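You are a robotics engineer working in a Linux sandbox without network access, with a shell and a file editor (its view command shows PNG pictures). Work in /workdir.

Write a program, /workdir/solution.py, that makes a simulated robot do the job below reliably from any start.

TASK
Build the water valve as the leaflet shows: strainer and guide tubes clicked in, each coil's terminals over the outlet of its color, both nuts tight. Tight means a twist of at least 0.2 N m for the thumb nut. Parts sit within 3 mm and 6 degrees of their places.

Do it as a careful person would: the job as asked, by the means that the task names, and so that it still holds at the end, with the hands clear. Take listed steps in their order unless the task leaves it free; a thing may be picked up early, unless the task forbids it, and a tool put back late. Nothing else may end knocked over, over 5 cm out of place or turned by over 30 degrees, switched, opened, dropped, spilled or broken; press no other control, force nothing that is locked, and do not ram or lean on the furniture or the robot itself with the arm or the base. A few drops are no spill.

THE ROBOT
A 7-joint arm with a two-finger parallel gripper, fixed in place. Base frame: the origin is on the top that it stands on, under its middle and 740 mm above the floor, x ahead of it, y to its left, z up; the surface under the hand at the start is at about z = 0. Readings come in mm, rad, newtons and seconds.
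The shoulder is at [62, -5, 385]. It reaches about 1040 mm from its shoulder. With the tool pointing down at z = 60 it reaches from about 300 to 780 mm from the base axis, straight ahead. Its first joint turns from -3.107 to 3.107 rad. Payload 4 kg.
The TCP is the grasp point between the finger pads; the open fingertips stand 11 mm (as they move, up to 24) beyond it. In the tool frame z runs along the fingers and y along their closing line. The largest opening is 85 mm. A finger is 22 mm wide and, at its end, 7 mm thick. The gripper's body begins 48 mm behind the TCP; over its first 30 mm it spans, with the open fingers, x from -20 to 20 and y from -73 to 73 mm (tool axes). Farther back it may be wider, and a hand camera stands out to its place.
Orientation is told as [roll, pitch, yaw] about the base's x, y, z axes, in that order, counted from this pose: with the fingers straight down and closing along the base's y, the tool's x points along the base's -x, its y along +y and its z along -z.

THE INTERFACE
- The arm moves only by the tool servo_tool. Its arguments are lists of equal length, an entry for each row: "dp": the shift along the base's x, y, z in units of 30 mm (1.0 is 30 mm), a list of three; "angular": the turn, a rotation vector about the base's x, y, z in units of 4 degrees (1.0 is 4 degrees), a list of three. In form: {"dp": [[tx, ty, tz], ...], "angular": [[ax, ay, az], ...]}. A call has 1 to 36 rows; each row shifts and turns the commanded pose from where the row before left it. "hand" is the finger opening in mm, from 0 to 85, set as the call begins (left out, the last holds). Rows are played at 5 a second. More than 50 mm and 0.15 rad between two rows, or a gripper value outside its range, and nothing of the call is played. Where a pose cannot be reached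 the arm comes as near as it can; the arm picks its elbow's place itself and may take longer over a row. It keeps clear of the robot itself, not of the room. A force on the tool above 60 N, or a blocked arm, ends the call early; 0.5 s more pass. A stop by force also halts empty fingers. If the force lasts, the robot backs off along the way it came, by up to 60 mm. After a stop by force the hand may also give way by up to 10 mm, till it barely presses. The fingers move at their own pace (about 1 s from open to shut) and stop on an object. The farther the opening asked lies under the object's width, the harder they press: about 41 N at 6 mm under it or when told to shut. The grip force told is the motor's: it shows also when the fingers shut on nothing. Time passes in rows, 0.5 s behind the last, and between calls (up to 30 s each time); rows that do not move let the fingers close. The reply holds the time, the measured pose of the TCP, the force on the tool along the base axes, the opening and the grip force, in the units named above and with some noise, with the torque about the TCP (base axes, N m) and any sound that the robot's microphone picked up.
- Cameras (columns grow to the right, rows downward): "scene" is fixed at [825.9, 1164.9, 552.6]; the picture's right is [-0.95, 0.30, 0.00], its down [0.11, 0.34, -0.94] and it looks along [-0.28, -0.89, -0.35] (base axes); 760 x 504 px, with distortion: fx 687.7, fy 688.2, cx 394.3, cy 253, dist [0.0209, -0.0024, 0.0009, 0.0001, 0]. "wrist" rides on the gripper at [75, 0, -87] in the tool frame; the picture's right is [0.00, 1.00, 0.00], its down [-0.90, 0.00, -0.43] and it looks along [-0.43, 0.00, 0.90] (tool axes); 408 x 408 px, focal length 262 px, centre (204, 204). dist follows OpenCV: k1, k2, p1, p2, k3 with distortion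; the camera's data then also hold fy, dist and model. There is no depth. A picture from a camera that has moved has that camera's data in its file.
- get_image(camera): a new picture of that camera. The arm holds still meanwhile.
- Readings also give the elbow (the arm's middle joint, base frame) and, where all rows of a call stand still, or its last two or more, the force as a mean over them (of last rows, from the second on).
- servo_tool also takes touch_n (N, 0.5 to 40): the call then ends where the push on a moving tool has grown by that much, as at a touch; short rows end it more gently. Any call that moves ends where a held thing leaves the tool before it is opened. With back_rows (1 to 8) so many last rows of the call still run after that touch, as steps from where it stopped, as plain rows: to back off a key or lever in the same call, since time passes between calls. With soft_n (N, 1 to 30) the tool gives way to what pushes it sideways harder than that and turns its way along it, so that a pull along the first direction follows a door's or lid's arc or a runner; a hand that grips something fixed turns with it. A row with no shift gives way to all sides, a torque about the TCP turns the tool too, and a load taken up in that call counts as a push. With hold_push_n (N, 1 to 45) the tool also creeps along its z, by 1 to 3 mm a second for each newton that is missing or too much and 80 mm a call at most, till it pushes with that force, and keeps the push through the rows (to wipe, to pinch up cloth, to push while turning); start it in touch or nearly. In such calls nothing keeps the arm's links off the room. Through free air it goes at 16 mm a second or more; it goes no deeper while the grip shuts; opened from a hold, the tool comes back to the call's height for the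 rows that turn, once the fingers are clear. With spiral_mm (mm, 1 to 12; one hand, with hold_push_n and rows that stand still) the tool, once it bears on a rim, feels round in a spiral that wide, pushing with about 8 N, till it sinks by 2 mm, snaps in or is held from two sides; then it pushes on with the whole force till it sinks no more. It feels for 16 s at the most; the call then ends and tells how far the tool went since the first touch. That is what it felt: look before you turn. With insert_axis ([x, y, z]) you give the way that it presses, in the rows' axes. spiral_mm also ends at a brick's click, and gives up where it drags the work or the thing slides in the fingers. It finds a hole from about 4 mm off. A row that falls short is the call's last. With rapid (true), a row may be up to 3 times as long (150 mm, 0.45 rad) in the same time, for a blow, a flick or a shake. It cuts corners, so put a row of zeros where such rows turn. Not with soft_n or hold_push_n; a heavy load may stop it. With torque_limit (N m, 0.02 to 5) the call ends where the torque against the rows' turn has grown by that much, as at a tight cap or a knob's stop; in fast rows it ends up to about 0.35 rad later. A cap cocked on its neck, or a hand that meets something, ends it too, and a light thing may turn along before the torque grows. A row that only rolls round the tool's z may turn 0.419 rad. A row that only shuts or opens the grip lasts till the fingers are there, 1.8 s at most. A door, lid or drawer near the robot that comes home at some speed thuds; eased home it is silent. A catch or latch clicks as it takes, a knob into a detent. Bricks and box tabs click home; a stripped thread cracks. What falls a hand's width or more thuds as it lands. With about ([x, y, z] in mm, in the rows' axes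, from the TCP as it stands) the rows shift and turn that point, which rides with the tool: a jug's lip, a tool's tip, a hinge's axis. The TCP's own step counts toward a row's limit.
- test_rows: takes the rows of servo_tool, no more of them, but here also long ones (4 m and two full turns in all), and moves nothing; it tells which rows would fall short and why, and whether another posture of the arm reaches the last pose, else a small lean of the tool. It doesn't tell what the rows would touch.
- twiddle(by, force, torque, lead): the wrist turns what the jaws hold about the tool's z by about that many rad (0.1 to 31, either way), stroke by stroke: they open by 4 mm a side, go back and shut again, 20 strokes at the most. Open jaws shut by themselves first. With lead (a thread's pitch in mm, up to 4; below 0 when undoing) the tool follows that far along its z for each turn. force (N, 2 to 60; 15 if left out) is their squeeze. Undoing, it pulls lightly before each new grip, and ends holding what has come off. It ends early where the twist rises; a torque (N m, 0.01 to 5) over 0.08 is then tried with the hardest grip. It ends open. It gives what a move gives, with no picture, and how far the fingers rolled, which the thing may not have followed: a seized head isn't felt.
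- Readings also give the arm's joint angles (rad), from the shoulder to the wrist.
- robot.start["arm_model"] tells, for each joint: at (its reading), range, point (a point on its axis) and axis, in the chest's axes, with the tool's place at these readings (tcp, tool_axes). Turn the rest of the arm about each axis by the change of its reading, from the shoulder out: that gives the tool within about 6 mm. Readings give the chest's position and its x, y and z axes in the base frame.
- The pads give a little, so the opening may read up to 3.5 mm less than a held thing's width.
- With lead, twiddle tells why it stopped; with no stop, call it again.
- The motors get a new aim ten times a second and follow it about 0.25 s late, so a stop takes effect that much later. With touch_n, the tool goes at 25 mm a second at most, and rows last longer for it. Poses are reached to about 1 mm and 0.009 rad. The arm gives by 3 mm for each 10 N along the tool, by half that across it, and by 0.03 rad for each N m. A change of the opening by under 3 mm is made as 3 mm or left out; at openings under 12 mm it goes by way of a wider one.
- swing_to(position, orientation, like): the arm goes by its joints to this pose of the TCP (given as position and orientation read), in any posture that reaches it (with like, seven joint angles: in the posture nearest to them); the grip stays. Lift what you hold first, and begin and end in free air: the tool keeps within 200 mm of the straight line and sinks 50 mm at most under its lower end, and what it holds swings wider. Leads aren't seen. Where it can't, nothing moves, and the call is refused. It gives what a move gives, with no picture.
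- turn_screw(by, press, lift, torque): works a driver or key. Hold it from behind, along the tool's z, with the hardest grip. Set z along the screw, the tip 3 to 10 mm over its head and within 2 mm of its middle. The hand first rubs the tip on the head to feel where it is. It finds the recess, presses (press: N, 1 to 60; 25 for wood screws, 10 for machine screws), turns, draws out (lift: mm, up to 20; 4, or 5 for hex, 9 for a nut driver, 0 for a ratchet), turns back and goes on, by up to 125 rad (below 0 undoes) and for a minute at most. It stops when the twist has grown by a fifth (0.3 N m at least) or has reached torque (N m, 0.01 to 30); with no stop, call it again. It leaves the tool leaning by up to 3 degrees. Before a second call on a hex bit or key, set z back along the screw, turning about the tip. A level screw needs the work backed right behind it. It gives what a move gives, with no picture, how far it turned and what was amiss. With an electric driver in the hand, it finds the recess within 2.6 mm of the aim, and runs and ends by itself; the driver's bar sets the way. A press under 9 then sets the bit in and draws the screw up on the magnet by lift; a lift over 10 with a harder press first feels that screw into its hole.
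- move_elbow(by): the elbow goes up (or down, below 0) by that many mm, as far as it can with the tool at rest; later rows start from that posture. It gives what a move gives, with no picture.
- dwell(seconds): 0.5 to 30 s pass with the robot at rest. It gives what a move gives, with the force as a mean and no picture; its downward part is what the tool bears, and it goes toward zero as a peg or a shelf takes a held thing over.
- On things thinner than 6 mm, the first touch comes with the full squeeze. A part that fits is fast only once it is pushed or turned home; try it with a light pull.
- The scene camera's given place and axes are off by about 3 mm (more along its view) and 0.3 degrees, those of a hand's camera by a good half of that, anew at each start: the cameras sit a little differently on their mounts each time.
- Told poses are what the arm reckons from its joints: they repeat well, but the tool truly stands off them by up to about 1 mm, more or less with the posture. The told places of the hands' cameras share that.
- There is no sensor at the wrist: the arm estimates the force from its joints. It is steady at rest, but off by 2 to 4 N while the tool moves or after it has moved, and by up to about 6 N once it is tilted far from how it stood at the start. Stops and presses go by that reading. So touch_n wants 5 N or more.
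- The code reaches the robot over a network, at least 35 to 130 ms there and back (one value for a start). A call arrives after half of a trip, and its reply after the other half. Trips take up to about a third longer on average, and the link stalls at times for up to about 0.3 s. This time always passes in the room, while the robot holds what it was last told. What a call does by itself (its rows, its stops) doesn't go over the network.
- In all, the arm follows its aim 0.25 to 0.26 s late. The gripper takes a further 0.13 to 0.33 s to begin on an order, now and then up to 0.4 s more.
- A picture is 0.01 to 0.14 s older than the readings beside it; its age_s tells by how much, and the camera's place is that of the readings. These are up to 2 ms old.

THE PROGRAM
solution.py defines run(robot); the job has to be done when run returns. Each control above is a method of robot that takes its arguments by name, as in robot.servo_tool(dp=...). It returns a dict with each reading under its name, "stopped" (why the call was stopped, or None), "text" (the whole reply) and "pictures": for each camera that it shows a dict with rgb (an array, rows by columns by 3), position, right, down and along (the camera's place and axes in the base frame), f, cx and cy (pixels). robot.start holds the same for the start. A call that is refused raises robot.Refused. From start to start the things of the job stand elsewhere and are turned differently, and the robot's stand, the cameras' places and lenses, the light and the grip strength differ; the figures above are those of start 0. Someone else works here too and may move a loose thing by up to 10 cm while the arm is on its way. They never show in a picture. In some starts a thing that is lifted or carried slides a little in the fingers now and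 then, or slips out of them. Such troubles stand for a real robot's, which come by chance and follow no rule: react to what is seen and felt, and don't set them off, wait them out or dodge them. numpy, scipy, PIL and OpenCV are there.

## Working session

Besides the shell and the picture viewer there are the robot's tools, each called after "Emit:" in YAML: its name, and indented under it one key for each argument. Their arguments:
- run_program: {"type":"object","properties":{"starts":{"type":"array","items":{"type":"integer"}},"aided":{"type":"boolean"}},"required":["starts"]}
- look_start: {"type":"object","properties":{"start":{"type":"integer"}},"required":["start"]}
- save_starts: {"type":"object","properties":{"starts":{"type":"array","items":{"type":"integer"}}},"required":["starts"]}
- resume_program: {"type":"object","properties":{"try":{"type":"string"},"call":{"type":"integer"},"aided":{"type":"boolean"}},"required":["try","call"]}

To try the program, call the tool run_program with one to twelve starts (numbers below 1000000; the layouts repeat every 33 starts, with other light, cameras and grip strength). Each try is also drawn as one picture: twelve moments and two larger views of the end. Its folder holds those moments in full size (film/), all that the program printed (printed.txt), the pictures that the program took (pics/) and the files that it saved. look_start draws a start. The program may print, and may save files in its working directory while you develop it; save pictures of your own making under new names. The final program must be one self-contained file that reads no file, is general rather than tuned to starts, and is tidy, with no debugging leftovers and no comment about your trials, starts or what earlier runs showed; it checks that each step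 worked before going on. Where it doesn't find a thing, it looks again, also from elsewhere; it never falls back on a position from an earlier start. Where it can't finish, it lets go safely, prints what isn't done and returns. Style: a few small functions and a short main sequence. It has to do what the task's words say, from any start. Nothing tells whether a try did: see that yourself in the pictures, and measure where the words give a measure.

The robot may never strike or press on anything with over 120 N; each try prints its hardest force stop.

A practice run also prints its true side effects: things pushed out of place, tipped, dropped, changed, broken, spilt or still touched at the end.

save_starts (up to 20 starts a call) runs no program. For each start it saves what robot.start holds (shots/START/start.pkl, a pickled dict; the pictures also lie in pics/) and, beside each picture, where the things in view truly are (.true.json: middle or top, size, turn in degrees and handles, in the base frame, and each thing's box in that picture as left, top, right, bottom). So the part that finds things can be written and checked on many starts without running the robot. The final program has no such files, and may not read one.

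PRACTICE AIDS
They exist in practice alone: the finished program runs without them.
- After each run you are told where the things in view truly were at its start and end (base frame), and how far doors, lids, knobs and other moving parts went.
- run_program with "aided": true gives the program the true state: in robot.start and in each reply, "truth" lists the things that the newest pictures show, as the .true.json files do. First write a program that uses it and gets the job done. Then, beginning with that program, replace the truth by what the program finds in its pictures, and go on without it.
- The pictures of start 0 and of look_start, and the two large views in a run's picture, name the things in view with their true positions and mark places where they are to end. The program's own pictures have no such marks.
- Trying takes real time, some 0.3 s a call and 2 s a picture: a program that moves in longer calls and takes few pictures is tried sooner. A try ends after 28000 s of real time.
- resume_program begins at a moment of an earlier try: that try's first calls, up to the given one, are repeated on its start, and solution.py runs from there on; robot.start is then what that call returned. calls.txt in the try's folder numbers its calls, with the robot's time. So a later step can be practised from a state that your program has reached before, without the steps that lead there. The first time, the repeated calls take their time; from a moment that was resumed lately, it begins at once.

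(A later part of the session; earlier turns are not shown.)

```bash
cd /workdir && cat src/10_geometry.py src/15_models.py
```

```text
"""Builds the three-way water valve of the leaflet.

Every thing is described by a few rings and boxes. The same shapes are matched to the edges and colours in the
pictures to find the things, and are used to keep the hand clear of them. Lengths are in mm, angles in rad,
and a pose is a 4 x 4 matrix.
"""
import collections
import contextlib
import copy
import functools
import heapq
import itertools

import cv2
import numpy as np
from scipy.spatial.transform import Rotation

# ---------------------------------------------------------------- poses

X, Y, Z = np.eye(3)
inv, norm, rad = np.linalg.inv, np.linalg.norm, np.radians


def unit(v):
    return v / np.maximum(norm(v, axis=-1, keepdims=True), 1e-9)


def wrap(angle):
    return (angle + np.pi) % (2 * np.pi) - np.pi


def shift(x=0.0, y=0.0, z=0.0):
    pose = np.eye(4)
    pose[:3, 3] = x, y, z
    return pose


def turn(rotation_vector):
    pose = np.eye(4)
    pose[:3, :3] = cv2.Rodrigues(np.asarray(rotation_vector, float))[0]
    return pose


def apply(pose, points):
    return np.asarray(points, float) @ pose[:3, :3].T + pose[:3, 3]


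def rotation_between(start, end):
    return Rotation.from_matrix(end[:3, :3] @ start[:3, :3].T).as_rotvec()


def ramp(value, zero, one):
    return np.clip((value - zero) / (one - zero), 0, 1)


def heading(vector):
    return np.arctan2(vector[1], vector[0])


def spread(low, high, step):
    """The middles of equal pieces of an interval, each about `step` long."""
    count = max(1, round((high - low) / step))
    return low + (np.arange(count) + 0.5) * (high - low) / count


# ---------------------------------------------------------------- shapes

class Ring:
    """A tube about the z axis of `pose`; with no bore it is a cylinder."""

    def __init__(self, radius, low, high, paint=None, bore=0.0, pose=np.eye(4), rims="TBt"):
        self.radius, self.low, self.high, self.paint, self.bore = radius, low, high, paint, bore
        self.pose, self.back, self.rims = pose, inv(pose), rims
        self.hull = np.vstack([self.circle(radius, z, max(3, radius / 4))[0] for z in (low, high)])

    def circle(self, radius, z, step):
        angle = spread(0, 2 * np.pi, min(step / radius, 0.8))
        out = np.stack([np.cos(angle), np.sin(angle), 0 * angle], 1)
        return out * radius + Z * z, np.cross(Z, out)

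    def edges(self, eye, step):
        """Points and directions on the rims (T, B: top and bottom; t, b: those of the bore) and the outline."""
        rims = {"T": (self.radius, self.high), "B": (self.radius, self.low),
                "t": (self.bore, self.high), "b": (self.bore, self.low)}
        found = [self.circle(*rims[key], step) for key in self.rims if rims[key][0]]
        away = norm(eye[:2])
        if away > self.radius and self.high - self.low > 3:
            z = spread(self.low, self.high, step)[:, None]
            for angle in heading(eye) + np.arccos(self.radius / away) * np.array([-1, 1]):
                found.append((self.radius * np.array([np.cos(angle), np.sin(angle), 0]) + Z * z, Z + 0 * z))
        return found

    def surface(self, step):
        faces = [(r, z) for r in spread(self.bore, self.radius, step) for z in (self.low, self.high)]
        side = [(self.radius, z) for z in spread(self.low, self.high, step)]
        return np.vstack([self.circle(r, z, step)[0] for r, z in faces + side])

    def distance(self, p):
        gap = np.stack([norm(p[..., :2], axis=-1) - self.radius, np.maximum(self.low - p[..., 2], p[..., 2] - self.high)])
        return norm(np.maximum(gap, 0), axis=0) + np.minimum(gap.max(0), 0)

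    def hides(self, eye, p, skin=0.2):
        ray = eye - p + 1e-9
        ends = (np.array([[self.low + skin], [self.high - skin]]) - p[:, 2]) / ray[:, 2]
        square, middle = (ray[:, :2] ** 2).sum(1), (p[:, :2] * ray[:, :2]).sum(1)
        half = np.sqrt(np.maximum(middle ** 2 - square * ((p[:, :2] ** 2).sum(1) - (self.radius - skin) ** 2), 0))
        enter = np.maximum(np.maximum(ends.min(0), (-middle - half) / square), 0)
        leave = np.minimum(np.minimum(ends.max(0), (-middle + half) / square), 1)
        widest = np.maximum(*(norm(p[:, :2] + ray[:, :2] * t[:, None], axis=1) for t in (enter, leave)))
        return (enter < leave) & (widest > self.bore + skin if self.bore else True)


class Box:
    """A box along the axes of `pose`, with round holes (x, y, radius) in its top."""

    def __init__(self, xs, ys, zs, paint=None, pose=np.eye(4), holes=()):
        self.ends = np.array([xs, ys, zs], float).T
        self.paint, self.pose, self.back, self.holes = paint, pose, inv(pose), holes
        steps = np.array([step for step in itertools.product(np.linspace(0, 1, 7), repeat=3)
                          if np.isin(step, (0, 1)).sum() >= 2])
        self.hull = self.ends[0] + steps * (self.ends[1] - self.ends[0])

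    def edges(self, eye, step):
        found = []
        for axis in range(3):
            run = spread(*self.ends[:, axis], step)
            sides = [[run] if i == axis else self.ends[:, i] for i in range(3)]
            thin = self.ends[1, 2] - self.ends[0, 2] <= 3
            if thin and axis == 2:
                continue
            if thin:
                sides[2] = sides[2][1:]
            for corner in itertools.product(*sides):
                found.append((np.stack(np.broadcast_arrays(*corner), 1), np.tile(np.eye(3)[axis], (len(run), 1))))
        for x, y, radius in self.holes:
            points, directions = Ring(radius, 0, 0).circle(radius, self.ends[1, 2], step)
            found.append((points + (x, y, 0), directions))
        return found

    def surface(self, step):
        runs = [spread(*self.ends[:, i], step) for i in range(3)]
        faces = [np.meshgrid(*[self.ends[:, i] if i == axis else runs[i] for i in range(3)]) for axis in range(3)]
        return np.vstack([np.stack(face, -1).reshape(-1, 3) for face in faces])

    def distance(self, p):
        gap = np.maximum(self.ends[0] - p, p - self.ends[1])
        return norm(np.maximum(gap, 0), axis=-1) + np.minimum(gap.max(-1), 0)

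    def hides(self, eye, p, skin=0.2):
        ends = (self.ends[:, None] + np.array([skin, -skin])[:, None, None] - p) / (eye - p + 1e-9)
        return np.maximum(ends.min(0).max(1), 0) < np.minimum(ends.max(0).min(1), 1)


class Shape:
    """A rigid body of rings and boxes. Its methods work in its own frame."""

    def __init__(self, *pieces, grain=3.0):
        self.pieces = pieces
        self.skin = np.vstack([apply(piece.pose, np.vstack([piece.surface(grain), piece.hull])) for piece in pieces])
        low, high = self.skin.min(0) - 1, self.skin.max(0) + 1
        self.bounds, self.middle = Box(*zip(low, high)), Z * (low + high) / 2
        self.size = norm(self.skin - self.middle, axis=1).max()
        painted = [(piece.paint, apply(piece.pose, piece.surface(grain * 0.6))) for piece in pieces if piece.paint]
        self.paints = [(paint, points[::len(points) // 200 + 1]) for paint, points in painted]

    def gap(self, points, enough=30.0):
        """How far the nearest of the points lies outside, up to `enough`."""
        near = points[self.bounds.distance(points) < enough]
        return min(piece.distance(apply(piece.back, near)).min(initial=enough) for piece in self.pieces) if len(near) else enough

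    def hides(self, eye, points):
        hidden = self.bounds.hides(eye, points)
        if hidden.any():
            both = np.vstack([eye, points[hidden]])
            local = [apply(piece.back, both) for piece in self.pieces]
            hidden[hidden] = np.any([piece.hides(p[0], p[1:]) for piece, p in zip(self.pieces, local)], axis=0)
        return hidden

    def outline(self, eye, step):
        """Points and directions of the edges that the eye sees."""
        found = [(apply(piece.pose, points), directions @ piece.pose[:3, :3].T)
                 for piece in self.pieces for points, directions in piece.edges(apply(piece.back, eye), step)]
        points, directions = (np.vstack(column) for column in zip(*found))
        seen = ~self.hides(eye, points)
        return points[seen], directions[seen]


class Thing:
    """A shape at a pose in the base frame, with its match in the last close picture and the evidence of all."""

    def __init__(self, kind, pose):
        self.kind, self.shape, self.pose = kind, SHAPES[kind], pose
        self.score = self.evidence = 0.0

    @property
    def middle(self):
        return apply(self.pose, self.shape.middle)

    @property
    def skin(self):
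        return apply(self.pose, self.shape.skin)

    @property
    def tilt(self):
        return np.arccos(np.clip(self.pose[2, 2], -1, 1))

    def moved(self, offset, rotation=0 * Z):
        """The thing shifted, and turned about its middle."""
        return Thing(self.kind, shift(*self.middle + offset) @ turn(rotation) @ shift(*-self.middle) @ self.pose)

    def hides(self, eye, points):
        back = inv(self.pose)
        return self.shape.hides(apply(back, eye), apply(back, points))


def clearance(points, things, enough=30.0, table=False):
    """How far the points keep from the things, and if asked from the table, up to `enough`."""
    least = min(enough, points[:, 2].min() + 4) if table else enough
    for thing in things:
        offsets = points - thing.middle
        near = np.einsum("ij,ij->i", offsets, offsets) < (thing.shape.size + enough) ** 2
        if near.any():
            least = min(least, thing.shape.gap(apply(inv(thing.pose), points[near]), enough))
    return least


# ---------------------------------------------------------------- the things

# The valve's frame lies on the table under the middle seat: x runs along the seats, y towards the inlet.
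SEATS = {"blue": -46.0, "green": 0.0, "brown": 46.0}
STUDS = (-84.0, 84.0)
INLET = (0.0, 52.0)


def valve_shape():
    pieces = [Box((-99.5, 99.5), (-49.5, 69.5), (0, 3)), Box((-67.7, 67.7), (-19.7, 19.7), (3, 28)),
              Ring(14, 3, 34, "brass", 9.5, shift(*INLET), "Tt"),
              Ring(7.5, -40, -19, None, 0, shift(0, 0, 15) @ turn(X * rad(90)), "")]
    for colour, x in SEATS.items():
        outlet = shift(x, 0, 15) @ turn(X * rad(90))
        pieces += [Ring(17.6, 28, 35, None, 12.4, shift(x)), Ring(4.4, 28, 30, None, 0, shift(x), "T"),
                   Ring(7, 19, 35, None, 0, outlet, ""), Ring(8.1, 35, 41, colour, 0, outlet)]
    for x in STUDS:
        pieces += [Ring(5.5, 3, 76, None, 0, shift(x), "T"), Ring(2.9, 76, 96, None, 0, shift(x), ""),
                   Box(sorted(np.sign(x) * np.array([99.5, 122])), (-11.7, 11.7), (0, 3))]
    return Shape(*pieces)


def coil_shape(colour):
    """The terminals point along -y."""
    return Shape(Ring(14.6, 0, 14.7, colour, 7.7, rims="Bb"), Ring(15, 14.7, 23.3, None, 7.7, rims="B"),
                 Ring(14.9, 23.3, 27.5, colour, 7.7), Box((-9, 9), (-22.2, -11), (1.5, 11.7), colour),
                 Box((-7.8, -1.2), (-30.3, -22.2), (6, 7)), Box((1.2, 7.8), (-30.3, -22.2), (6, 7)))


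# A part's frame lies under its axis, with z up as it sits in the valve.
SHAPES = {
    "strainer": Shape(Ring(8.5, 0, 14, None, rims="B"), Ring(12.8, 14, 17, "red"), Ring(8.2, 17, 28, "red", 4.7)),
    "diaphragm": Shape(Ring(12, 0, 2, "black"), Ring(7.8, 2, 15, "white", 5.5)),
    "plunger": Shape(Ring(4.75, 0, 2.3, "black", rims="B"), Ring(4.75, 2.3, 32), Ring(3.3, 32, 34, "white", rims="T")),
    "tube": Shape(Ring(11.7, 0, 3.8, "white", 8.5, rims="Bb"), Ring(17, 3.8, 7.5, "white", 8.5, rims="TB"),
                  Ring(11.5, 7.5, 16, "white", rims="T"), Ring(7.2, 16, 49.5)),
    **{colour + " coil": coil_shape(colour) for colour in SEATS},
    "yoke": Shape(Box((-98, 98), (-14.7, 14.7), (0, 2.5), "white",
                      holes=[(x, 0, 8.4) for x in SEATS.values()] + [(x, 0, 3.8) for x in STUDS]),
                  Box((-40, 40), (-14.7, -13), (2.5, 14)), Box((-40, 40), (13, 14.7), (2.5, 14))),
    "nut": Shape(Ring(6, 0, 6.2, "brass", 3.3, rims="Bb"), Ring(12.1, 6.2, 17.2, "brass", 3.3)),
    "valve": valve_shape(),
    "holder": Shape(Box((-90, 90), (-22.5, 22.5), (0, 4.5), "white"), Ring(13, 4.5, 16, None, 9.5, shift(67.5)),
                    *[Ring(9, 4.5, 16, None, 5.5, shift(x)) for x in (-67.5, -22.5, 22.5)]),
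    "leaflet": Shape(Box((-210, 210), (0, 300), (-3, 0), "white", turn(X * rad(62))), grain=20),
    "prop": Shape(Box((-205, 205), (30, 195), (0, 50)), Box((-205, 205), (75, 165), (50, 135)), grain=50),
    "wall": Shape(Box((-1500, 1500), (195, 700), (0, 1000)), grain=250),
    "stand": Shape(Box((-88, 124), (-134, 219), (68, 106)), Ring(108, 0, 68), grain=50),
    "mast": Shape(Ring(58, 100, 1500, pose=shift(-53, 167)), grain=100),
}

DOWN = np.diag([-1.0, 1, -1, 1])
HAND = Shape(Ring(39, -190, -97), Ring(50, -350, -190),
             Box((-58, -35), (-16, 16), (-118, -79)), Box((35, 78), (-48, 48), (-166, -134)),
             Box((60, 95), (-16, 16), (-119, -81)), Box((35, 60), (-6, 6), (-128, -104)), grain=12)


def fingertip(width):
    """How far beyond the TCP the fingers end at this opening."""
    return np.sqrt(57 ** 2 - (width / 2 - 6) ** 2) - 32.8


@functools.cache
def fingers(width):
    """The pads, the links behind them and the palm, in the tool's frame."""
    tip, pad = fingertip(width), width / 2
    spans = [(11, pad, pad + 6.5, tip - 37.5, tip), (11, pad + 6.5, pad + 14, tip - 40, tip - 6),
             (14, pad + 1, pad + 19, tip - 58, tip - 35), (14, pad + 1, pad + 33, tip - 62, tip - 43),
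             (20, pad * 0.6, pad + 16, tip - 75, tip - 53), (14, 30, 62 + pad / 4, -96, tip - 60)]
    return Shape(*[Box((-x, x), sorted((side * inner, side * outer)), (back, front))
                   for x, inner, outer, back, front in spans for side in (-1, 1)],
                 Box((-20, 20), (-42, 42), (-100, -47)), grain=6)


def hand_skin(width):
    return np.vstack([fingers(round(width)).skin, HAND.skin])


# `least` is the match in a picture that speaks for a part. `tilts` are those of its axis at which it can rest, in degrees:
# upright, on its side, and others. Only the first `usual` ones are looked for as long as no such part has fallen.
Part = collections.namedtuple("Part", "count paint least tilts usual")
PARTS = {**{colour + " coil": Part(1, colour, 0.36, (0, 90, 180), 1) for colour in SEATS},
         "strainer": Part(1, "red", 0.36, (0, 110, 73, 180), 2), "nut": Part(2, "brass", 0.36, (0, 90, 45, 180), 1),
         "tube": Part(3, "white", 0.33, (0, 103, 36, 180), 2), "yoke": Part(1, "white", 0.4, (0,), 1),
         "holder": Part(1, "white", 0.45, (0,), 1), "diaphragm": Part(3, "white", 0.5, (0, 30, 108, 180), 1),
         "plunger": Part(3, None, 0.38, (0, 90), 2)}

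# Where the pads may take a part: its width there, the stretch of its axis that is so wide, and the height that the
# pads must stay above. A part goes into the valve by its first hold.
Hold = collections.namedtuple("Hold", "width low high above", defaults=[-99])
HOLDS = {**{colour + " coil": [Hold(30, 0, 27.5, 15), Hold(30, 0, 27.5)] for colour in SEATS},
         "strainer": [Hold(16.4, 17, 28, 18.5), Hold(25.6, 14, 17)],
         "diaphragm": [Hold(15.6, 2, 15, 8), Hold(15.6, 2, 15, 3.5), Hold(24, 0, 2)],
         "plunger": [Hold(9.5, 0, 32, 20), Hold(9.5, 0, 32, 26.5), Hold(9.5, 0, 32)],
         "tube": [Hold(14.4, 16, 49.5, 18), Hold(34, 3.8, 7.5)],
         "yoke": [Hold(29.4, 0, 14, 3), Hold(29.4, 0, 14)], "nut": [Hold(24.2, 6.2, 17.2, 4), Hold(24.2, 6.2, 17.2)]}

# The leaflet's steps: each part, its place in the valve's frame, and how far above that it is still clear.
Step = collections.namedtuple("Step", "kind place entry")
STEPS = [Step("strainer", (*INLET, 20.5), 13.5), *[Step("diaphragm", (x, 0, 30.3), 4.7) for x in SEATS.values()],
         *[Step("plunger", (x, 0, 37), 8.5) for x in SEATS.values()],
         *[Step("tube", (x, 0, 32.4), 39) for x in SEATS.values()],
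         *[Step(colour + " coil", (x, 0, 48.3), 34) for colour, x in SEATS.items()],
         Step("yoke", (0, 0, 77), 19), *[Step("nut", (x, 0, 79.5), 16.5) for x in STUDS]]

# A light push leaves these parts so far above their places; they are then pressed or screwed home.
PROUD = {"strainer": 5, "tube": 3, "nut": 6}
TIGHT = 0.35  # N m
```

```bash
cd /workdir && cat src/20_vision.py src/30_arm.py
```

```text
# ---------------------------------------------------------------- pictures

class Camera:
    """A pinhole camera; `free` is 1 where the hand is not in the way."""

    def __init__(self, picture):
        self.focal = np.array([picture["f"], picture.get("fy", picture["f"])])
        self.centre = np.array([picture["cx"], picture["cy"]]) - 0.5
        axes = np.array([picture[name] for name in ("right", "down", "along")]).T
        self.pose = shift(*picture["position"]) @ turn(Rotation.from_matrix(axes).as_rotvec())
        self.free = np.ones(picture["rgb"].shape[:2], np.float32)

    @property
    def eye(self):
        return self.pose[:3, 3]

    def at(self, pose):
        moved = copy.copy(self)
        moved.pose = pose
        return moved

    def project(self, points):
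        local = (points - self.eye) @ self.pose[:3, :3]
        return local[..., :2] / np.maximum(local[..., 2:], 1) * self.focal + self.centre

    def ground(self, pixels, z):
        """Where the rays through these pixels meet the height z."""
        flat = (np.asarray(pixels, float) - self.centre) / self.focal
        rays = np.concatenate([flat, np.ones_like(flat[..., :1])], -1) @ self.pose[:3, :3].T
        return self.eye + rays * (z - self.eye[2]) / np.minimum(rays[..., 2:], -1e-3)

    def pixel_size(self, point):
        return norm(point - self.eye, axis=-1) / self.focal[0]

    def cover(self, image, pieces, pose, border=2):
        """Blanks what these pieces of a shape cover in the image."""
        for piece in pieces:
            corners = apply(pose @ piece.pose, piece.hull)
            corners = corners[(corners - self.eye) @ self.pose[:3, 2] > 15]
            if len(corners):
                hull = cv2.convexHull(self.project(corners).round().astype(np.int32))
                cv2.fillConvexPoly(image, hull, 0)
                cv2.polylines(image, [hull], True, 0, 2 * border)

    def sees(self, points, others=()):
        seen = sample(self.free, self.project(points)) > 0.9
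        for other in others:
            if seen.any():
                seen[seen] = ~other.hides(self.eye, points[seen])
        return seen


class View(Camera):
    """A picture with its camera."""

    def __init__(self, picture):
        super().__init__(picture)
        self.rgb = picture["rgb"].astype(np.float32)
        if "dist" in picture:
            lens = np.array([[self.focal[0], 0, self.centre[0]], [0, self.focal[1], self.centre[1]], [0, 0, 1]])
            self.rgb = cv2.undistort(self.rgb, lens, np.asarray(picture["dist"], float))
        self.smooth = cv2.GaussianBlur(self.rgb, (0, 0), 0.6)
        level = np.log(self.smooth + 8)
        self.chroma = level[..., ::2] - level[..., 1:2]
        self.fields, self.paints = {}, {}

    def tell_paints(self, wood):
        """How well each pixel's colour goes with each paint. `wood` is the table's chroma in this camera."""
        red, blue = (self.chroma - wood).transpose(2, 0, 1)
        warm = red + 0.48 * blue
        light = (self.smooth[..., 1] + 8) / (cv2.medianBlur(self.rgb[..., 1].astype(np.uint8), 51) + 8.0)
        paints = {"red": ramp(warm, 0.25, 0.45),
                  "brown": ramp(warm, 0.04, 0.12) * ramp(warm, 0.5, 0.38) * ramp(blue, -0.4, -0.25),
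                  "green": ramp(warm, -0.08, -0.2) * ramp(red, -0.05, -0.15) * ramp(blue, 0.25, 0.15),
                  "blue": ramp(blue, 0.35, 0.45),
                  "brass": ramp(blue, -0.17, -0.32) * ramp(red, -0.22, -0.12) * ramp(warm, 0.15, 0.05),
                  "white": ramp(blue, 0.05, 0.17) * ramp(blue, 0.48, 0.38) * ramp(abs(warm), 0.14, 0.07),
                  "black": ramp(light, 0.85, 0.55) * ramp(abs(warm), 0.2, 0.1)}
        self.paints = {name: paint.astype(np.float32) for name, paint in paints.items()}

    def edge_field(self, blur):
        """Each pixel's edge as the cosine and sine of twice its direction, near 0 where there is no sharp edge."""
        if not self.fields:
            dx, dy = (cv2.Scharr(np.log(self.smooth + 30), -1, *order, scale=1 / 32) for order in ((1, 0), (0, 1)))
            shading = sum((cv2.GaussianBlur(slope, (0, 0), 3.5) ** 2).sum(2) for slope in (dx, dy))
            xx, yy, xy = (dx * dx).sum(2), (dy * dy).sum(2), (dx * dy).sum(2)
            sharp = ramp(shading / (xx + yy + 1e-9), 0.7, 0.25) * self.free / (xx + yy + 0.035 ** 2)
            self.fields[0] = np.dstack([(yy - xx) * sharp, -2 * xy * sharp])
        if blur not in self.fields:
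            self.fields[blur] = cv2.GaussianBlur(self.fields[0], (0, 0), blur)
        return self.fields[blur]

    def without(self, things):
        """The view with the edges of these things taken out of its edge field."""
        field, expected = self.edge_field(0), np.zeros_like(self.edge_field(0))
        for thing in things:
            if self.sees(thing.skin[::20]).any():
                points, along, _ = seen_edges(thing, self, [other for other in things if other is not thing], 1.5)
                pixels = self.project(apply(thing.pose, points)).round().astype(int)
                for near in itertools.product((-1, 0, 1), repeat=2):
                    columns, rows = np.clip(pixels + near, 0, np.array(field.shape[1::-1]) - 1).T
                    expected[rows, columns] = doubled(along)
        rest = self.at(self.pose)
        rest.fields = {0: field - expected * np.maximum((field * expected).sum(2, keepdims=True), 0)}
        return rest


def doubled(along):
    """The cosine and sine of twice the angle of these directions."""
    return np.stack([along[:, 0] ** 2 - along[:, 1] ** 2, 2 * along[:, 0] * along[:, 1]], 1)


def sample(image, pixels):
    if not pixels.size:
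        return np.zeros(pixels.shape[:-1] + image.shape[2:])
    grid = np.asarray(pixels, np.float32).reshape(-1, pixels.shape[-2], 2)
    return cv2.remap(image, grid, None, cv2.INTER_LINEAR).reshape(pixels.shape[:-1] + image.shape[2:])


def blobs(mask, least=3):
    _, _, stats, centres = cv2.connectedComponentsWithStats(mask.astype(np.uint8))
    return centres[1:][stats[1:, cv2.CC_STAT_AREA] >= least]


def seen_edges(thing, view, others, spacing):
    """The thing's edge points (own frame) that nothing hides, their directions in the picture, and their share."""
    step = spacing * view.pixel_size(thing.middle)
    points, directions = thing.shape.outline(apply(inv(thing.pose), view.eye), step)
    placed = apply(thing.pose, points)
    along = view.project(apply(thing.pose, points + 0.01 * directions)) - view.project(placed)
    seen = view.sees(placed, others)
    return points[seen], unit(along[seen]), seen.mean()


def edge_scores(thing, view, others=(), shifts=np.zeros((1, 3)), blur=0, spacing=2.0):
    """How well the thing's edges lie on the picture's for each shift, and the share and the number of them seen."""
    points, along, share = seen_edges(thing, view, others, spacing)
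    if len(points) < 6:
        return np.zeros(len(shifts)), 0.0, 0
    placed, wanted = apply(thing.pose, points), doubled(along).ravel()
    sums = [sample(view.edge_field(blur), view.project(placed + some[:, None])).reshape(len(some), -1) @ wanted
            for some in np.array_split(shifts, len(shifts) // 150 + 1)]
    return np.concatenate(sums) / len(points), share, len(points)


def square(reach, step):
    run = np.arange(-round(reach / step), round(reach / step) + 1) * step
    return np.array([(x, y, 0.0) for x in run for y in run])


def nearest_edges(view, pixels, across, reach):
    """How far across each point the clearest near edge lies in the picture, and how clear it is."""
    run = np.arange(-reach - 0.75, reach + 0.76, 0.25)
    line = pixels[:, None] + across[:, None] * run[:, None]
    beside = (across @ [[0, 1], [-1, 0]])[:, None]
    values = sum(sample(view.smooth, line + k * beside) for k in (-1, 0, 1)) / 3
    slope, run = norm(values[:, 4:] - values[:, :-4], axis=2), run[3:-3]
    before, here, after = slope[:, :-2], slope[:, 1:-1], slope[:, 2:]
    worth = ((here >= before) & (here > after)) * np.sqrt(here) * np.exp(-(run / reach) ** 2)
    best = np.arange(len(pixels)), worth.argmax(1)
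    between = (before - after)[best] / np.minimum((before - 2 * here + after)[best], -1e-6) / 2
    strength = here[best] / (values.mean((1, 2)) + 30)
    return run[best[1]] + 0.25 * between, (worth[best] > 0) * strength ** 2 / (strength ** 2 + 0.08 ** 2)


def slack(x=0.0, y=0.0, z=0.0, roll=0.0, pitch=0.0, yaw=0.0):
    """The ways in which a pose may be off, and by how much: one shift and turn to a row. Angles are in degrees."""
    rows = np.diag([x, y, z, rad(roll), rad(pitch), rad(yaw)])
    return rows[rows.any(1)]


def refine(thing, views, play, others=(), reaches=(3, 2, 1.5, 1.5), mount=slack(), spacing=2.0):
    """Moves a thing, within its `play`, till its edges lie on the pictures'.

    The camera may be off on its `mount`, too. Returns the thing and the camera's true pose in its told frame.
    """
    def moved(amounts):
        own, camera = amounts[:len(play)] @ play, amounts[len(play):] @ mount
        return thing.moved(own[:3], own[3:]), shift(*camera[:3]) @ turn(camera[3:])

    amounts = np.zeros(len(play) + len(mount))
    for reach in reaches:
        (now, offset), rows = moved(amounts), []
        nudged = [moved(amounts + step) for step in 0.01 * np.eye(len(amounts))]
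        for view in views:
            camera = view.at(view.pose @ offset)
            points, along, _ = seen_edges(now, camera, others, spacing)
            if len(points) >= 6:
                across, pixels = along @ [[0, 1], [-1, 0]], camera.project(apply(now.pose, points))
                slopes = [((view.at(view.pose @ nudge).project(apply(other.pose, points)) - pixels) * across).sum(1)
                          for other, nudge in nudged]
                rows.append(np.column_stack([*nearest_edges(view, pixels, across, reach), np.transpose(slopes) / 0.01]))
        if not rows:
            break
        table, step = np.vstack(rows), 0 * amounts
        gaps, clear, slopes = table[:, 0], table[:, 1], table[:, 2:]
        for _ in range(8):
            weighted = slopes.T * clear / (1 + ((gaps - slopes @ step) * 2.5 / reach) ** 2) ** 2
            step = np.linalg.solve(weighted @ slopes + np.eye(len(amounts)), weighted @ gaps - amounts)
        amounts += step
    return moved(amounts)


# ---------------------------------------------------------------- the arm

class Trouble(Exception):
    """Something did not work, and may be tried again."""


class Hopeless(Exception):
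    """The job can't be finished."""


def line(start, goal, step=40.0):
    """Poses along a straight line, one row apart."""
    way, rotation = goal[:3, 3] - start[:3, 3], rotation_between(start, goal)
    count = int(max(norm(way) / step, norm(rotation) / 0.13)) + 1
    return [shift(*start[:3, 3] + way * t) @ turn(rotation * t) @ shift(*-start[:3, 3]) @ start
            for t in np.arange(1, count + 1) / count]


def raised(pose, height):
    return shift(z=height) @ pose


def lean_of(tool):
    return np.arccos(np.clip(-tool[2, 2], -1, 1))


class Joints:
    """Foretells what the arm's joints do."""

    def __init__(self, start):
        model, chest = start["arm_model"], np.array(start["chest position"])
        self.points, self.axes = model["point"] + chest, unit(np.array(model["axis"]))
        self.zero, self.limits = np.array(model["at"]), np.array(model["range"])
        self.tool = shift(*model["tcp"] + chest) @ turn(Rotation.from_matrix(model["tool_axes"]).inv().as_rotvec())
        self.shoulder = np.append(self.points[0, :2], self.points[1, 2])
        self.wrist = apply(inv(self.tool), self.points[5])
        self.barred = []

    def forward(self, angles):
        """The tool's pose, and a point and the axis of each joint."""
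        pose, points, axes = np.eye(4), [], []
        for point, axis, angle in zip(self.points, self.axes, angles - self.zero):
            points.append(pose[:3, :3] @ point + pose[:3, 3])
            axes.append(pose[:3, :3] @ axis)
            hinge = turn(axis * angle)
            hinge[:3, 3] = point - hinge[:3, :3] @ point
            pose = pose @ hinge
        return pose @ self.tool, np.array(points), np.array(axes)

    def stretch(self, pose):
        return norm(apply(pose, self.wrist) - self.shoulder)

    def within_reach(self, pose):
        return 249 < self.stretch(pose) < 726

    def column(self, pose, height):
        """Poses one row apart from this one up to a height, drawn aside where the arm's reach calls for it."""
        poses = []
        for lift in np.linspace(0, height - pose[2, 3], int((height - pose[2, 3]) / 25) + 2)[1:]:
            x, y, z = apply(pose, self.wrist) + Z * lift - self.shoulder
            radius = np.sqrt(np.clip(x * x + y * y, 249 ** 2 - z * z, 726 ** 2 - z * z))
            poses.append(shift(*np.array([x, y]) * (radius / np.hypot(x, y) - 1), lift) @ pose)
        return poses

    def rough(self, pose):
        """A first guess of the joint angles for a pose."""
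        bearing = heading(apply(pose, self.wrist) - self.shoulder)
        upright = turn(unit(np.cross(Z, pose[:3, 2])) * lean_of(pose)) @ pose
        return np.array([bearing, 0.7, 0, 1.7, 0, 0.7, wrap(heading(upright[:3, 0]) - bearing)])

    def correct(self, angles, goal, ease=np.ones(7), wish=np.zeros(7)):
        """A step of the joints toward the goal, as like `wish` as may be, and how far off the goal was."""
        pose, points, axes = self.forward(angles)
        slopes = np.hstack([np.cross(axes, pose[:3, 3] - points) / 300, axes])
        error = np.append((goal[:3, 3] - pose[:3, 3]) / 300, rotation_between(pose, goal))
        eased = slopes * ease[:, None]
        return wish + eased @ np.linalg.solve(slopes.T @ eased + 1e-4 * np.eye(6), error - wish @ slopes), norm(error)

    def posture(self, goal, things):
        """Joint angles for a pose, with the elbow up and swung aside no more than the things call for; or None."""
        angles, twists = self.rough(goal), np.array([0, 0, 1, 0, 1, 0, 0])
        for swivel in np.outer([0, -0.4, -0.8, -1.2, -1.8], np.eye(7)[2]):
            for _ in range(25):
                step, error = self.correct(angles, goal, 9 - 8 * twists, 0.4 * (swivel - angles) * twists)
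                angles = wrap(angles + step / max(1, 2 * abs(step).max()))
                if abs(step).max() < 0.003:
                    break
            if error > 0.01 or not self.allows(angles, 0.12):
                break
            if self.link_room(angles, things) > 10:
                return angles
        return None

    def allows(self, angles, margin=0.02):
        margins = np.where(np.arange(7) == 3, 0.005, margin)
        return ((angles > self.limits[:, 0] + margins) & (angles < self.limits[:, 1] - margins)).all()

    def follow(self, angles, path):
        """The angles after the tool has gone along the path; None if it can't."""
        for goal in path if angles is not None else ():
            for _ in range(3):
                step, error = self.correct(angles, goal)
                angles = angles + step
            if error > 0.01 or not self.allows(angles):
                return None
        return angles

    def link_room(self, angles, things):
        """How far the upper arm and the forearm keep from the things, as far as it matters."""
        shoulder, elbow, wrist = self.forward(angles)[1][[1, 3, 5]]
        return clearance(np.vstack([np.linspace(shoulder, elbow, 12), np.linspace(elbow, wrist, 9)]), things, 80) - 65

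    def swings(self, first, last, skin, things, room):
        """The postures at which to halt on the joints' straight way, so that no swing bulges; None if it isn't clear."""
        count = 12 * int(max(abs(last - first) / (0.7, 0.7, 0.7, 0.7, 1.5, 1, 3)) + 1)
        postures, places, least = np.linspace(first, last, count + 1), [], min(0, self.link_room(first, things) - 2)
        for angles in postures:
            pose = self.forward(angles)[0]
            places.append(pose[:3, 3])
            if clearance(apply(pose, skin), things, table=True) < room or self.link_room(angles, things) < least:
                return None
        for stride in (count, count // 2, count // 3, count // 4):
            legs = [np.array(places[start:start + stride + 1]) for start in range(0, count, stride)]
            if all(norm(np.cross(leg - leg[0], unit(leg[-1] - leg[0])), axis=1).max() < 150
                   and leg[:, 2].min() > leg[[0, -1], 2].min() - 35 for leg in legs):
                return postures[stride::stride]
        return None

    def is_barred(self, goal):
        """Whether the arm has already failed to get to such a pose."""
        return any(norm(goal[:3, 3] - pose[:3, 3]) < 15 and norm(rotation_between(goal, pose)) < 0.15 for pose in self.barred)

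    def plan(self, start, angles, goal, skin, things):
        """A clear way for a hand with this skin: rows up, swings across and rows down. None if there is none."""
        for height in () if self.is_barred(goal) else (0, 110, 150, 200, 260, 340):
            rise = self.column(start, height) if height > start[2, 3] else []
            over, *sink = *self.column(goal, max(height, goal[2, 3] + 10))[::-1], goal
            up = rise[-1] if rise else start
            room = min(clearance(apply(pose, skin), things, 26, table=True) for pose in (up, over)) - 2
            first, last = (self.follow(angles, rise), self.posture(over, things)) if room > 10 else (None, None)
            end = self.follow(last, sink)
            if (first is not None and end is not None and self.link_room(end, things) > 0
                    and all(clearance(apply(pose, skin), things) > 0 for pose in rise + sink)):
                halts = self.swings(first, last, skin, things, room)
                if halts is not None:
                    return Way(rise, [(self.forward(halt)[0], halt) for halt in halts[:-1]] + [(over, last)], sink, end)
        return None

    def glide(self, start, angles, goal, skin, things):
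        """A way of gentle rows alone that is no higher than the things under it call for. None if there is none."""
        last = None if self.is_barred(goal) else self.posture(goal, things)
        if last is None:
            return None
        count = int(max(norm(goal[:3, 3] - start[:3, 3]) / 22, abs(last - angles).max() / 0.1)) + 1
        track = [start, *(self.forward(between)[0] for between in np.linspace(angles, last, count + 1)[1:-1]), goal]
        needs = []
        for pose in track:
            points = apply(pose, skin)
            least = max(CARRY_HEIGHT - points[:, 2].min(), 0 if pose is start or pose is goal else -np.inf)
            lifts = (lift for lift in least + np.arange(0, 170, 8) if clearance(points + Z * lift, things, 13) > 12)
            needs.append(pose[2, 3] + next(lifts, np.inf))
            if needs[-1] == np.inf:
                return None
        rows_apart = np.maximum(abs(np.subtract.outer(range(count + 1), range(count + 1))) - 1, 0)
        heights = (np.array(needs) - 15 * rows_apart).max(1)
        stations = [start, *(raised(pose, height - pose[2, 3]) for pose, height in zip(track, heights)), goal]
        path = [pose for one, other in itertools.pairwise(stations) for pose in line(one, other, 28)]
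        end = self.follow(angles, path)
        if end is None or abs(end - last).max() > 0.7 or self.link_room(end, things) < 0:
            return None
        return Way([], [], path, end)


# Rows up, swings to poses with their postures, the remaining rows, and the joint angles at the end.
Way = collections.namedtuple("Way", "rise swings rows angles")
CARRY_HEIGHT = 38  # above all loose parts


class Arm:
    """The robot with its latest readings. `load` is the kind of part that it holds, and the grip."""

    def __init__(self, robot):
        self.robot, self.reading, self.joints = robot, robot.start, Joints(robot.start)
        self.eye = apply(inv(self.pose), robot.start["pictures"]["wrist"]["position"])
        self.offset, self.wood = np.eye(4), None
        self.heard, self.load, self.dropped = "", None, None

    @property
    def pose(self):
        rotation = Rotation.from_euler("xyz", self.reading["orientation"]).as_rotvec()
        return shift(*self.reading["position"]) @ turn(rotation) @ DOWN

    @property
    def width(self):
        return self.reading["width"]

    @property
    def angles(self):
        return np.array(self.reading["joint angles"])

    @property
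    def holds(self):
        return self.reading["finger_force"] > 1.5

    @property
    def held(self):
        kind, grip = self.load
        return Thing(kind, self.pose @ inv(grip.tool))

    def call(self, control, **arguments):
        try:
            self.reading = getattr(self.robot, control)(**arguments)
        except self.robot.Refused as refusal:
            raise Trouble(f"{control} was refused: {refusal}") from refusal
        self.heard += self.reading["text"]
        if self.load and ("left the tool" in self.reading["text"] or not self.holds):
            self.dropped, self.load = self.held, None
            raise Trouble(f"the {self.dropped.kind} slipped out of the fingers")
        return self.reading["stopped"]

    def play(self, path, start=None, **options):
        """Moves through the poses, one to a row, as from `start` or else from where it is. Gives why it was stopped."""
        steps = list(zip([self.pose if start is None else start, *path], path))
        return self.call("servo_tool", dp=[((b[:3, 3] - a[:3, 3]) / 30).tolist() for a, b in steps],
                         angular=[(rotation_between(a, b) / rad(4)).tolist() for a, b in steps], **options)

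    def move(self, goal, **options):
        return self.play(line(self.pose, goal), **options)

    def set_fingers(self, width):
        self.move(self.pose, hand=float(width))

    def press(self, force, **options):
        """Pushes straight down with this force, and takes the push off again."""
        self.play([self.pose] * 6, hold_push_n=force, insert_axis=[0, 0, -1], **options)
        for _ in range(3):
            if self.reading["ft_force"][2] > 6:
                self.move(raised(self.pose, 0.25 * self.reading["ft_force"][2]))

    def expect(self, pose, stopped):
        if stopped or norm(self.pose[:3, 3] - pose[:3, 3]) > 6 or norm(rotation_between(self.pose, pose)) > 0.06:
            raise Trouble(f"the hand did not get where it was sent ({stopped or 'it fell short'})")

    def plan(self, goal, skin, things):
        return self.joints.plan(self.pose, self.angles, goal, skin, things)

    def swing(self, pose, angles, splits=2):
        """Goes by the joints to a pose with this posture, in shorter legs where a long one is refused."""
        orientation = Rotation.from_matrix((pose @ DOWN)[:3, :3]).as_euler("xyz").tolist()
        try:
            self.expect(pose, self.call("swing_to", position=pose[:3, 3].tolist(), orientation=orientation, like=angles.tolist()))
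        except Trouble as trouble:
            if not splits or not isinstance(trouble.__cause__, self.robot.Refused):
                raise
            halfway = (self.angles + angles) / 2
            self.swing(self.joints.forward(halfway)[0], halfway, splits - 1)
            self.swing(pose, angles, splits - 1)

    def travel(self, way, hand=None):
        """Goes the planned way. The fingers narrow to `hand` as it begins, or widen to it as it ends."""
        if way is None:
            raise Trouble("there is no clear way for the hand")
        opening = {"hand": float(hand)} if hand else {}
        narrows = hand and hand < self.width - 3
        if way.rise or narrows:
            rows = way.rise or [self.pose]
            self.expect(rows[-1], self.play(rows, **opening if narrows else {}))
        try:
            for pose, angles in way.swings:
                self.swing(pose, angles)
            for first in range(0, len(way.rows), 36):
                rows = way.rows[first:first + 36]
                self.expect(rows[-1], self.play(rows, **opening))
        except Trouble:
            self.joints.barred += [] if self.dropped else way.rows[-1:]
            raise

    def rise(self, height):
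        if height > self.pose[2, 3]:
            self.play(self.joints.column(self.pose, height))

    def view(self, picture=None):
        view = View(picture or self.robot.get_image(camera="wrist")["pictures"]["wrist"])
        view.pose = view.pose @ self.offset
        view.cover(view.free, fingers(round(self.width)).pieces, self.pose)
        if self.wood is not None:
            view.tell_paints(self.wood)
        return view
```

```bash
cd /workdir && cat src/40_find.py
```

```text
# ---------------------------------------------------------------- finding things

def best_shifts(guesses, view, shifts, others=(), blur=1.0, spacing=3.0):
    """The guesses, each shifted to where its edges lie best on the picture's; those that explain most come first."""
    tried = []
    for guess in guesses:
        scores, _, count = edge_scores(guess, view, others, apply(turn(Z * heading(guess.pose[:, 0])), shifts), blur, spacing)
        offset = apply(turn(Z * heading(guess.pose[:, 0])), shifts[scores.argmax()])
        tried.append(((scores.max() - 0.15) * count, guess.moved(offset)))
    return [thing for gain, thing in sorted(tried, key=lambda entry: -entry[0]) if gain > 0]


def clearest(things, view, play):
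    """Refines the things and gives the one that fits best, if it fits well."""
    fitted = [refine(thing, [view], play)[0] for thing in things]
    rated = [(np.sqrt(share) * scores[0], thing) for thing in fitted for scores, share, _ in [edge_scores(thing, view)]]
    score, thing = max(rated, key=lambda entry: entry[0], default=(0, None))
    return thing if score > 0.3 else None


def find_valve(view):
    """Tries the valve's body at every blue or green spot, taking that for one of its outlets."""
    red, green, blue = np.log(view.smooth + 20).transpose(2, 0, 1)
    masks = {"green": green - np.maximum(red, blue) > 0.08, "blue": (blue - red > 0.4) & (blue > green)}
    guesses = [Thing("valve", shift(*spot[:2]) @ turn(Z * yaw) @ shift(-SEATS[colour], 39))
               for colour, mask in masks.items() for spot in view.ground(blobs(mask), 17) if 150 < norm(spot[:2]) < 850
               for yaw in rad(np.arange(0, 360, 5))]
    facing = [guess for guess in guesses if guess.pose[:3, 1] @ unit(guess.pose[:3, 3]) > -0.1]
    return clearest(best_shifts(facing, view, square(9, 3))[:6], view, slack(10, 10, yaw=5))


def find_near(thing, view, reach, step, angle):
    """Looks for a large thing about a guess of its pose, so many mm and degrees to either side."""
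    guesses = [thing.moved(0, Z * yaw) for yaw in rad(np.arange(-angle, angle + 1, 2))]
    return clearest(best_shifts(guesses, view, square(reach, step), blur=1.2)[:2], view, slack(10, 10, yaw=5))


def toppled(part):
    """Whether it is a plunger on its side. Its bright end then mirrors the table, and only the black tip tells its way."""
    return part.kind == "plunger" and part.tilt > 1


def paint_score(part, view, others):
    """How well the picture has the part's colours where the part would show them."""
    shares = []
    for paint, points in part.shape.paints[:1 if toppled(part) else None]:
        points = apply(part.pose, points)
        points = points[view.sees(points, [part, *others])]
        if len(points) > 5:
            shares.append(sample(view.paints[paint], view.project(points)).mean())
    return np.mean(shares) if shares else 0.3


def match(part, view, others, leeway=0):
    """How well a part matches a picture, within some leeway, and how much that picture has to say about it."""
    size = view.pixel_size(part.middle)
    if size > 2.2 or not view.sees(apply(part.pose, part.shape.skin[::40])).any():
        return 0.0, 0.0
    shifts = square(leeway, 0.7 * size)
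    scores, share, _ = edge_scores(part, view, others, shifts)
    paint = paint_score(part.moved(shifts[scores.argmax()]), view, others)
    return scores.max() * (0.3 + 0.7 * ramp(paint, 0, 0.6)), ramp(share, 0.3, 1) ** 2 / max(size, 0.7) ** 2


@functools.cache
def resting(kind, tilt):
    """The part's pose as it rests over the origin with its axis tilted by so many degrees."""
    pose = turn(X * rad(tilt))
    lowest = apply(pose @ turn(Z * np.pi), SHAPES[kind].skin)[:, 2].min()
    return shift(*-apply(pose, SHAPES[kind].middle)[:2], -lowest) @ pose


def has_heading(part):
    return part.kind in ("yoke", "holder") or "coil" in part.kind or 0.1 < part.tilt < 3


def spots(view, kind, known, fallen):
    """Pixels, the likeliest first, with this colour and with edges in several directions, outside the known things."""
    free = view.free.copy()
    for thing in known:
        on_plate = thing.kind in ("valve", "holder") and SHAPES[kind].size < 25
        view.cover(free, thing.shape.pieces[int(on_plate):], thing.pose, 3)
    paints = {paint for paint, _ in SHAPES[kind].paints} if fallen and PARTS[kind].paint else {PARTS[kind].paint}
    colour = functools.reduce(np.maximum, (view.paints.get(paint, 1) for paint in paints))
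    field = view.edge_field(0) * (ramp(norm(view.edge_field(0), axis=2), 0.25, 0.6) * free)[..., None]
    size = 4 / view.pixel_size(view.ground(view.centre, 0))
    corner = cv2.GaussianBlur(norm(field, axis=2), (0, 0), size) - norm(cv2.GaussianBlur(field, (0, 0), size), axis=2)
    level = cv2.GaussianBlur(corner * free * colour, (0, 0), size)
    while level.max() > 0.025:
        pixel = cv2.minMaxLoc(level)[3]
        cv2.circle(level, pixel, round(5 * size), 0, -1)
        yield np.array(pixel)


def overlap(one, other):
    """Whether two things claim the same room."""
    return norm(one.middle - other.middle) < one.shape.size + other.shape.size and any(
        clearance(a.skin[::4], [b], 1) < -2.5 or b.kind != "valve" and b.shape.bounds.distance(apply(inv(b.pose), a.middle)) < 0
        for a, b in ((one, other), (other, one)))


class Bench:
    """What is known of the things on the table."""

    def __init__(self, valve, leaflet):
        self.valve, self.built, self.tight, self.loose = valve, {}, set(), []
        self.room = [leaflet, Thing("prop", leaflet.pose), Thing("wall", leaflet.pose),
                     Thing("stand", np.eye(4)), Thing("mast", np.eye(4))]
        self.guesses, self.views, self.fallen = [], [], set()
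        # The field is watched in wide cells on the table and in small ones on the valve, which want a closer look.
        wide = apply(valve.pose, square(600, 40)) * (1, 1, 0) + Z * 15
        wide = np.array([cell for cell in wide[self.within(wide, 0.94)] if clearance(cell[None], self.room) > 10])
        small = apply(valve.pose, [(x, y, 0) for x in range(-108, 109, 18) for y in range(-54, 73, 18)])
        self.cells = np.vstack([wide, small + np.outer(self.floor(small) + 5, Z)])
        self.near = np.repeat([370, 240], [len(wide), len(small)])
        self.unseen = np.repeat([1, 0.25], [len(wide), len(small)])

    @property
    def assembly(self):
        return [self.valve, *self.built.values()]

    @property
    def things(self):
        return self.assembly + self.room + self.loose

    def within(self, points, share=1.0):
        """Whether points lie in the field about the valve in which parts are looked for, or in its inner share."""
        return norm(apply(inv(self.valve.pose), points)[..., :2] / (560, 390), 4, axis=-1) < share

    def besides(self, part):
        return [thing for thing in self.things if thing is not part and (thing not in self.loose or not overlap(thing, part))]

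    def floor(self, points):
        """The height of the table, the valve or the holder's plate under each of the points."""
        heights = np.zeros(len(points))
        for thing in self.assembly + [part for part in self.loose if part.kind == "holder"]:
            for piece in thing.shape.pieces[:1 if thing.kind == "holder" else None]:
                pose = thing.pose @ piece.pose
                z = apply(pose, piece.hull)[:, 2]
                over = piece.distance(apply(inv(pose), points * (1, 1, 0) + Z * z.mean())) <= 0
                heights = np.maximum(heights, over * z.max())
        return heights

    def coverage(self, camera):
        """How well a camera shows each cell of the field."""
        seen = camera.sees(self.cells, self.assembly + self.room)
        return seen * ramp(norm(self.cells - camera.eye, axis=1) / self.near, 1.45, 1)

    def weigh(self, part, view):
        score, weight = match(part, view, self.besides(part), leeway=3)
        part.evidence = min(part.evidence + weight * (score - PARTS[part.kind].least), 0.6)
        return score

    def rests(self, view, kind, pixel):
        """The ways in which a part of this kind may rest at this pixel, but for its heading."""
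        spec, heights = PARTS[kind], np.arange(0, 100 if kind in self.fallen else 5, 1.5)
        for tilt in spec.tilts[:None if kind in self.fallen else spec.usual]:
            rolls = range(60, 301, 40) if tilt == 90 and "coil" in kind else [0]
            parts = [Thing(kind, resting(kind, tilt) @ turn(Z * roll)) for roll in rad(rolls)]
            under = self.floor(view.ground(pixel, heights[:, None] + parts[0].middle[2])) * (kind != "holder")
            for floor in set(under[abs(under - heights) < 1].round()) or [0]:
                yield [part.moved((*view.ground(pixel, part.middle[2] + floor)[:2], floor)) for part in parts], floor

    def search(self, view, kind, pixel):
        """The best match near this pixel for each way in which a part of this kind may rest."""
        for parts, floor in self.rests(view, kind, pixel):
            size, others = view.pixel_size(parts[0].middle), self.assembly if kind in self.fallen else ()
            others = [thing for thing in others if norm(thing.middle - parts[0].middle) < thing.shape.size + 30]
            if SHAPES[kind].size > 50:
                shifts = np.array([(x, y, 0) for x in np.arange(-96, 97, 4) for y in np.arange(-21, 22, 3)])
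                guesses = [parts[0].moved(0, Z * yaw) for yaw in rad(np.arange(0, 180 if kind == "yoke" else 360, 4))]
                guesses = best_shifts(guesses, view, shifts, blur=1.5, spacing=7)[:3]
                guesses = best_shifts(guesses, view, square(3, size))
            else:
                yaws = rad(np.arange(0, 360 if has_heading(parts[0]) else 1, 15))
                guesses = [part.moved(0, Z * yaw) for part in parts for yaw in yaws]
                guesses = best_shifts(guesses, view, square(16, max(1.7 * size, 1.5)))
            for guess in guesses[:1]:
                step = (self.floor(guess.middle[None])[0] - floor) * (kind != "holder")
                guess = guess.moved(Z * step * (abs(step) < 5))
                yield refine(guess, [view], slack(4, 4, yaw=8 * has_heading(guess)), others)[0]

    def choose(self):
        """Keeps the guesses that explain most and leave each other room."""
        self.guesses = [guess for guess in self.guesses if guess.evidence > -0.3]
        self.loose = []
        for guess in sorted(self.guesses, key=lambda guess: -guess.evidence * guess.shape.size):
            if guess.evidence > 0.01 and not any(overlap(guess, part) for part in self.loose):
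                self.loose.append(guess)

    def missing(self, kind, evidence=0.2):
        return (PARTS[kind].count - sum(step.kind == kind for step in self.built)
                - sum(part.kind == kind and part.evidence > evidence for part in self.loose))

    def take_in(self, view):
        """Weighs what is known against a new picture, and looks for further parts in it."""
        view = view.without(self.assembly)
        self.views = self.views[-12:] + [view]
        self.unseen *= 0.2 ** self.coverage(view)
        scores = {guess: self.weigh(guess, view) for guess in self.guesses}
        self.choose()
        for kind in PARTS:
            fallen = kind in self.fallen
            known = [part for part in self.loose if part.evidence > 0.2 or scores.get(part, 1) > PARTS[part.kind].least + 0.1]
            known = [part for part in known if part.kind != "holder"] if fallen else known + self.assembly
            for pixel in itertools.islice(spots(view, kind, known + self.room, fallen), 12 * (self.missing(kind) > 0)):
                place, fresh = view.ground(pixel, 12), [p for p in self.loose if p.kind == kind and p not in scores]
                if view.pixel_size(place) < 2 and self.within(place, 1 + 0.3 * fallen) and clearance(place[None], fresh, 20) > 15:
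                    for part in self.search(view, kind, pixel):
                        if not any(overlap(part, thing) for thing in self.assembly + self.room):
                            self.consider(part, view)
            if fallen and self.missing(kind) > 0:
                self.try_seats(kind, view)

    def try_seats(self, kind, view):
        """Looks whether a part has fallen right into an empty place of its kind."""
        for step in STEPS:
            if step.kind == kind and step not in self.built:
                part = Thing(kind, raised(self.valve.pose @ shift(*step.place), PROUD.get(kind, 0)))
                guesses = [part.moved(0, Z * yaw) for yaw in rad(range(0, 360 if "coil" in kind else 1, 10))]
                for guess in best_shifts(guesses, view, square(1, 1), self.assembly)[:1]:
                    self.consider(guess, view)

    def consider(self, part, view):
        score, weight = match(part, view, self.besides(part))
        if weight and score > PARTS[part.kind].least - 0.04:
            for earlier in self.views:
                self.weigh(part, earlier)
            self.guesses.append(part)
            self.choose()

    def forget(self, part):
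        """Drops a part that leaves its place, and the pictures that show it there."""
        self.guesses = [guess for guess in self.guesses if guess is not part and not overlap(guess, part)]
        self.views = []
        self.choose()

    def lose(self, part):
        """Notes that a part is to be looked for about the place where it was."""
        self.forget(part)
        self.unseen += 3 * np.exp(-(norm((self.cells - part.middle)[:, :2], axis=1) / 130) ** 2)

    def add(self, part):
        part.evidence = 0.3
        self.guesses.append(part)
        self.choose()
```

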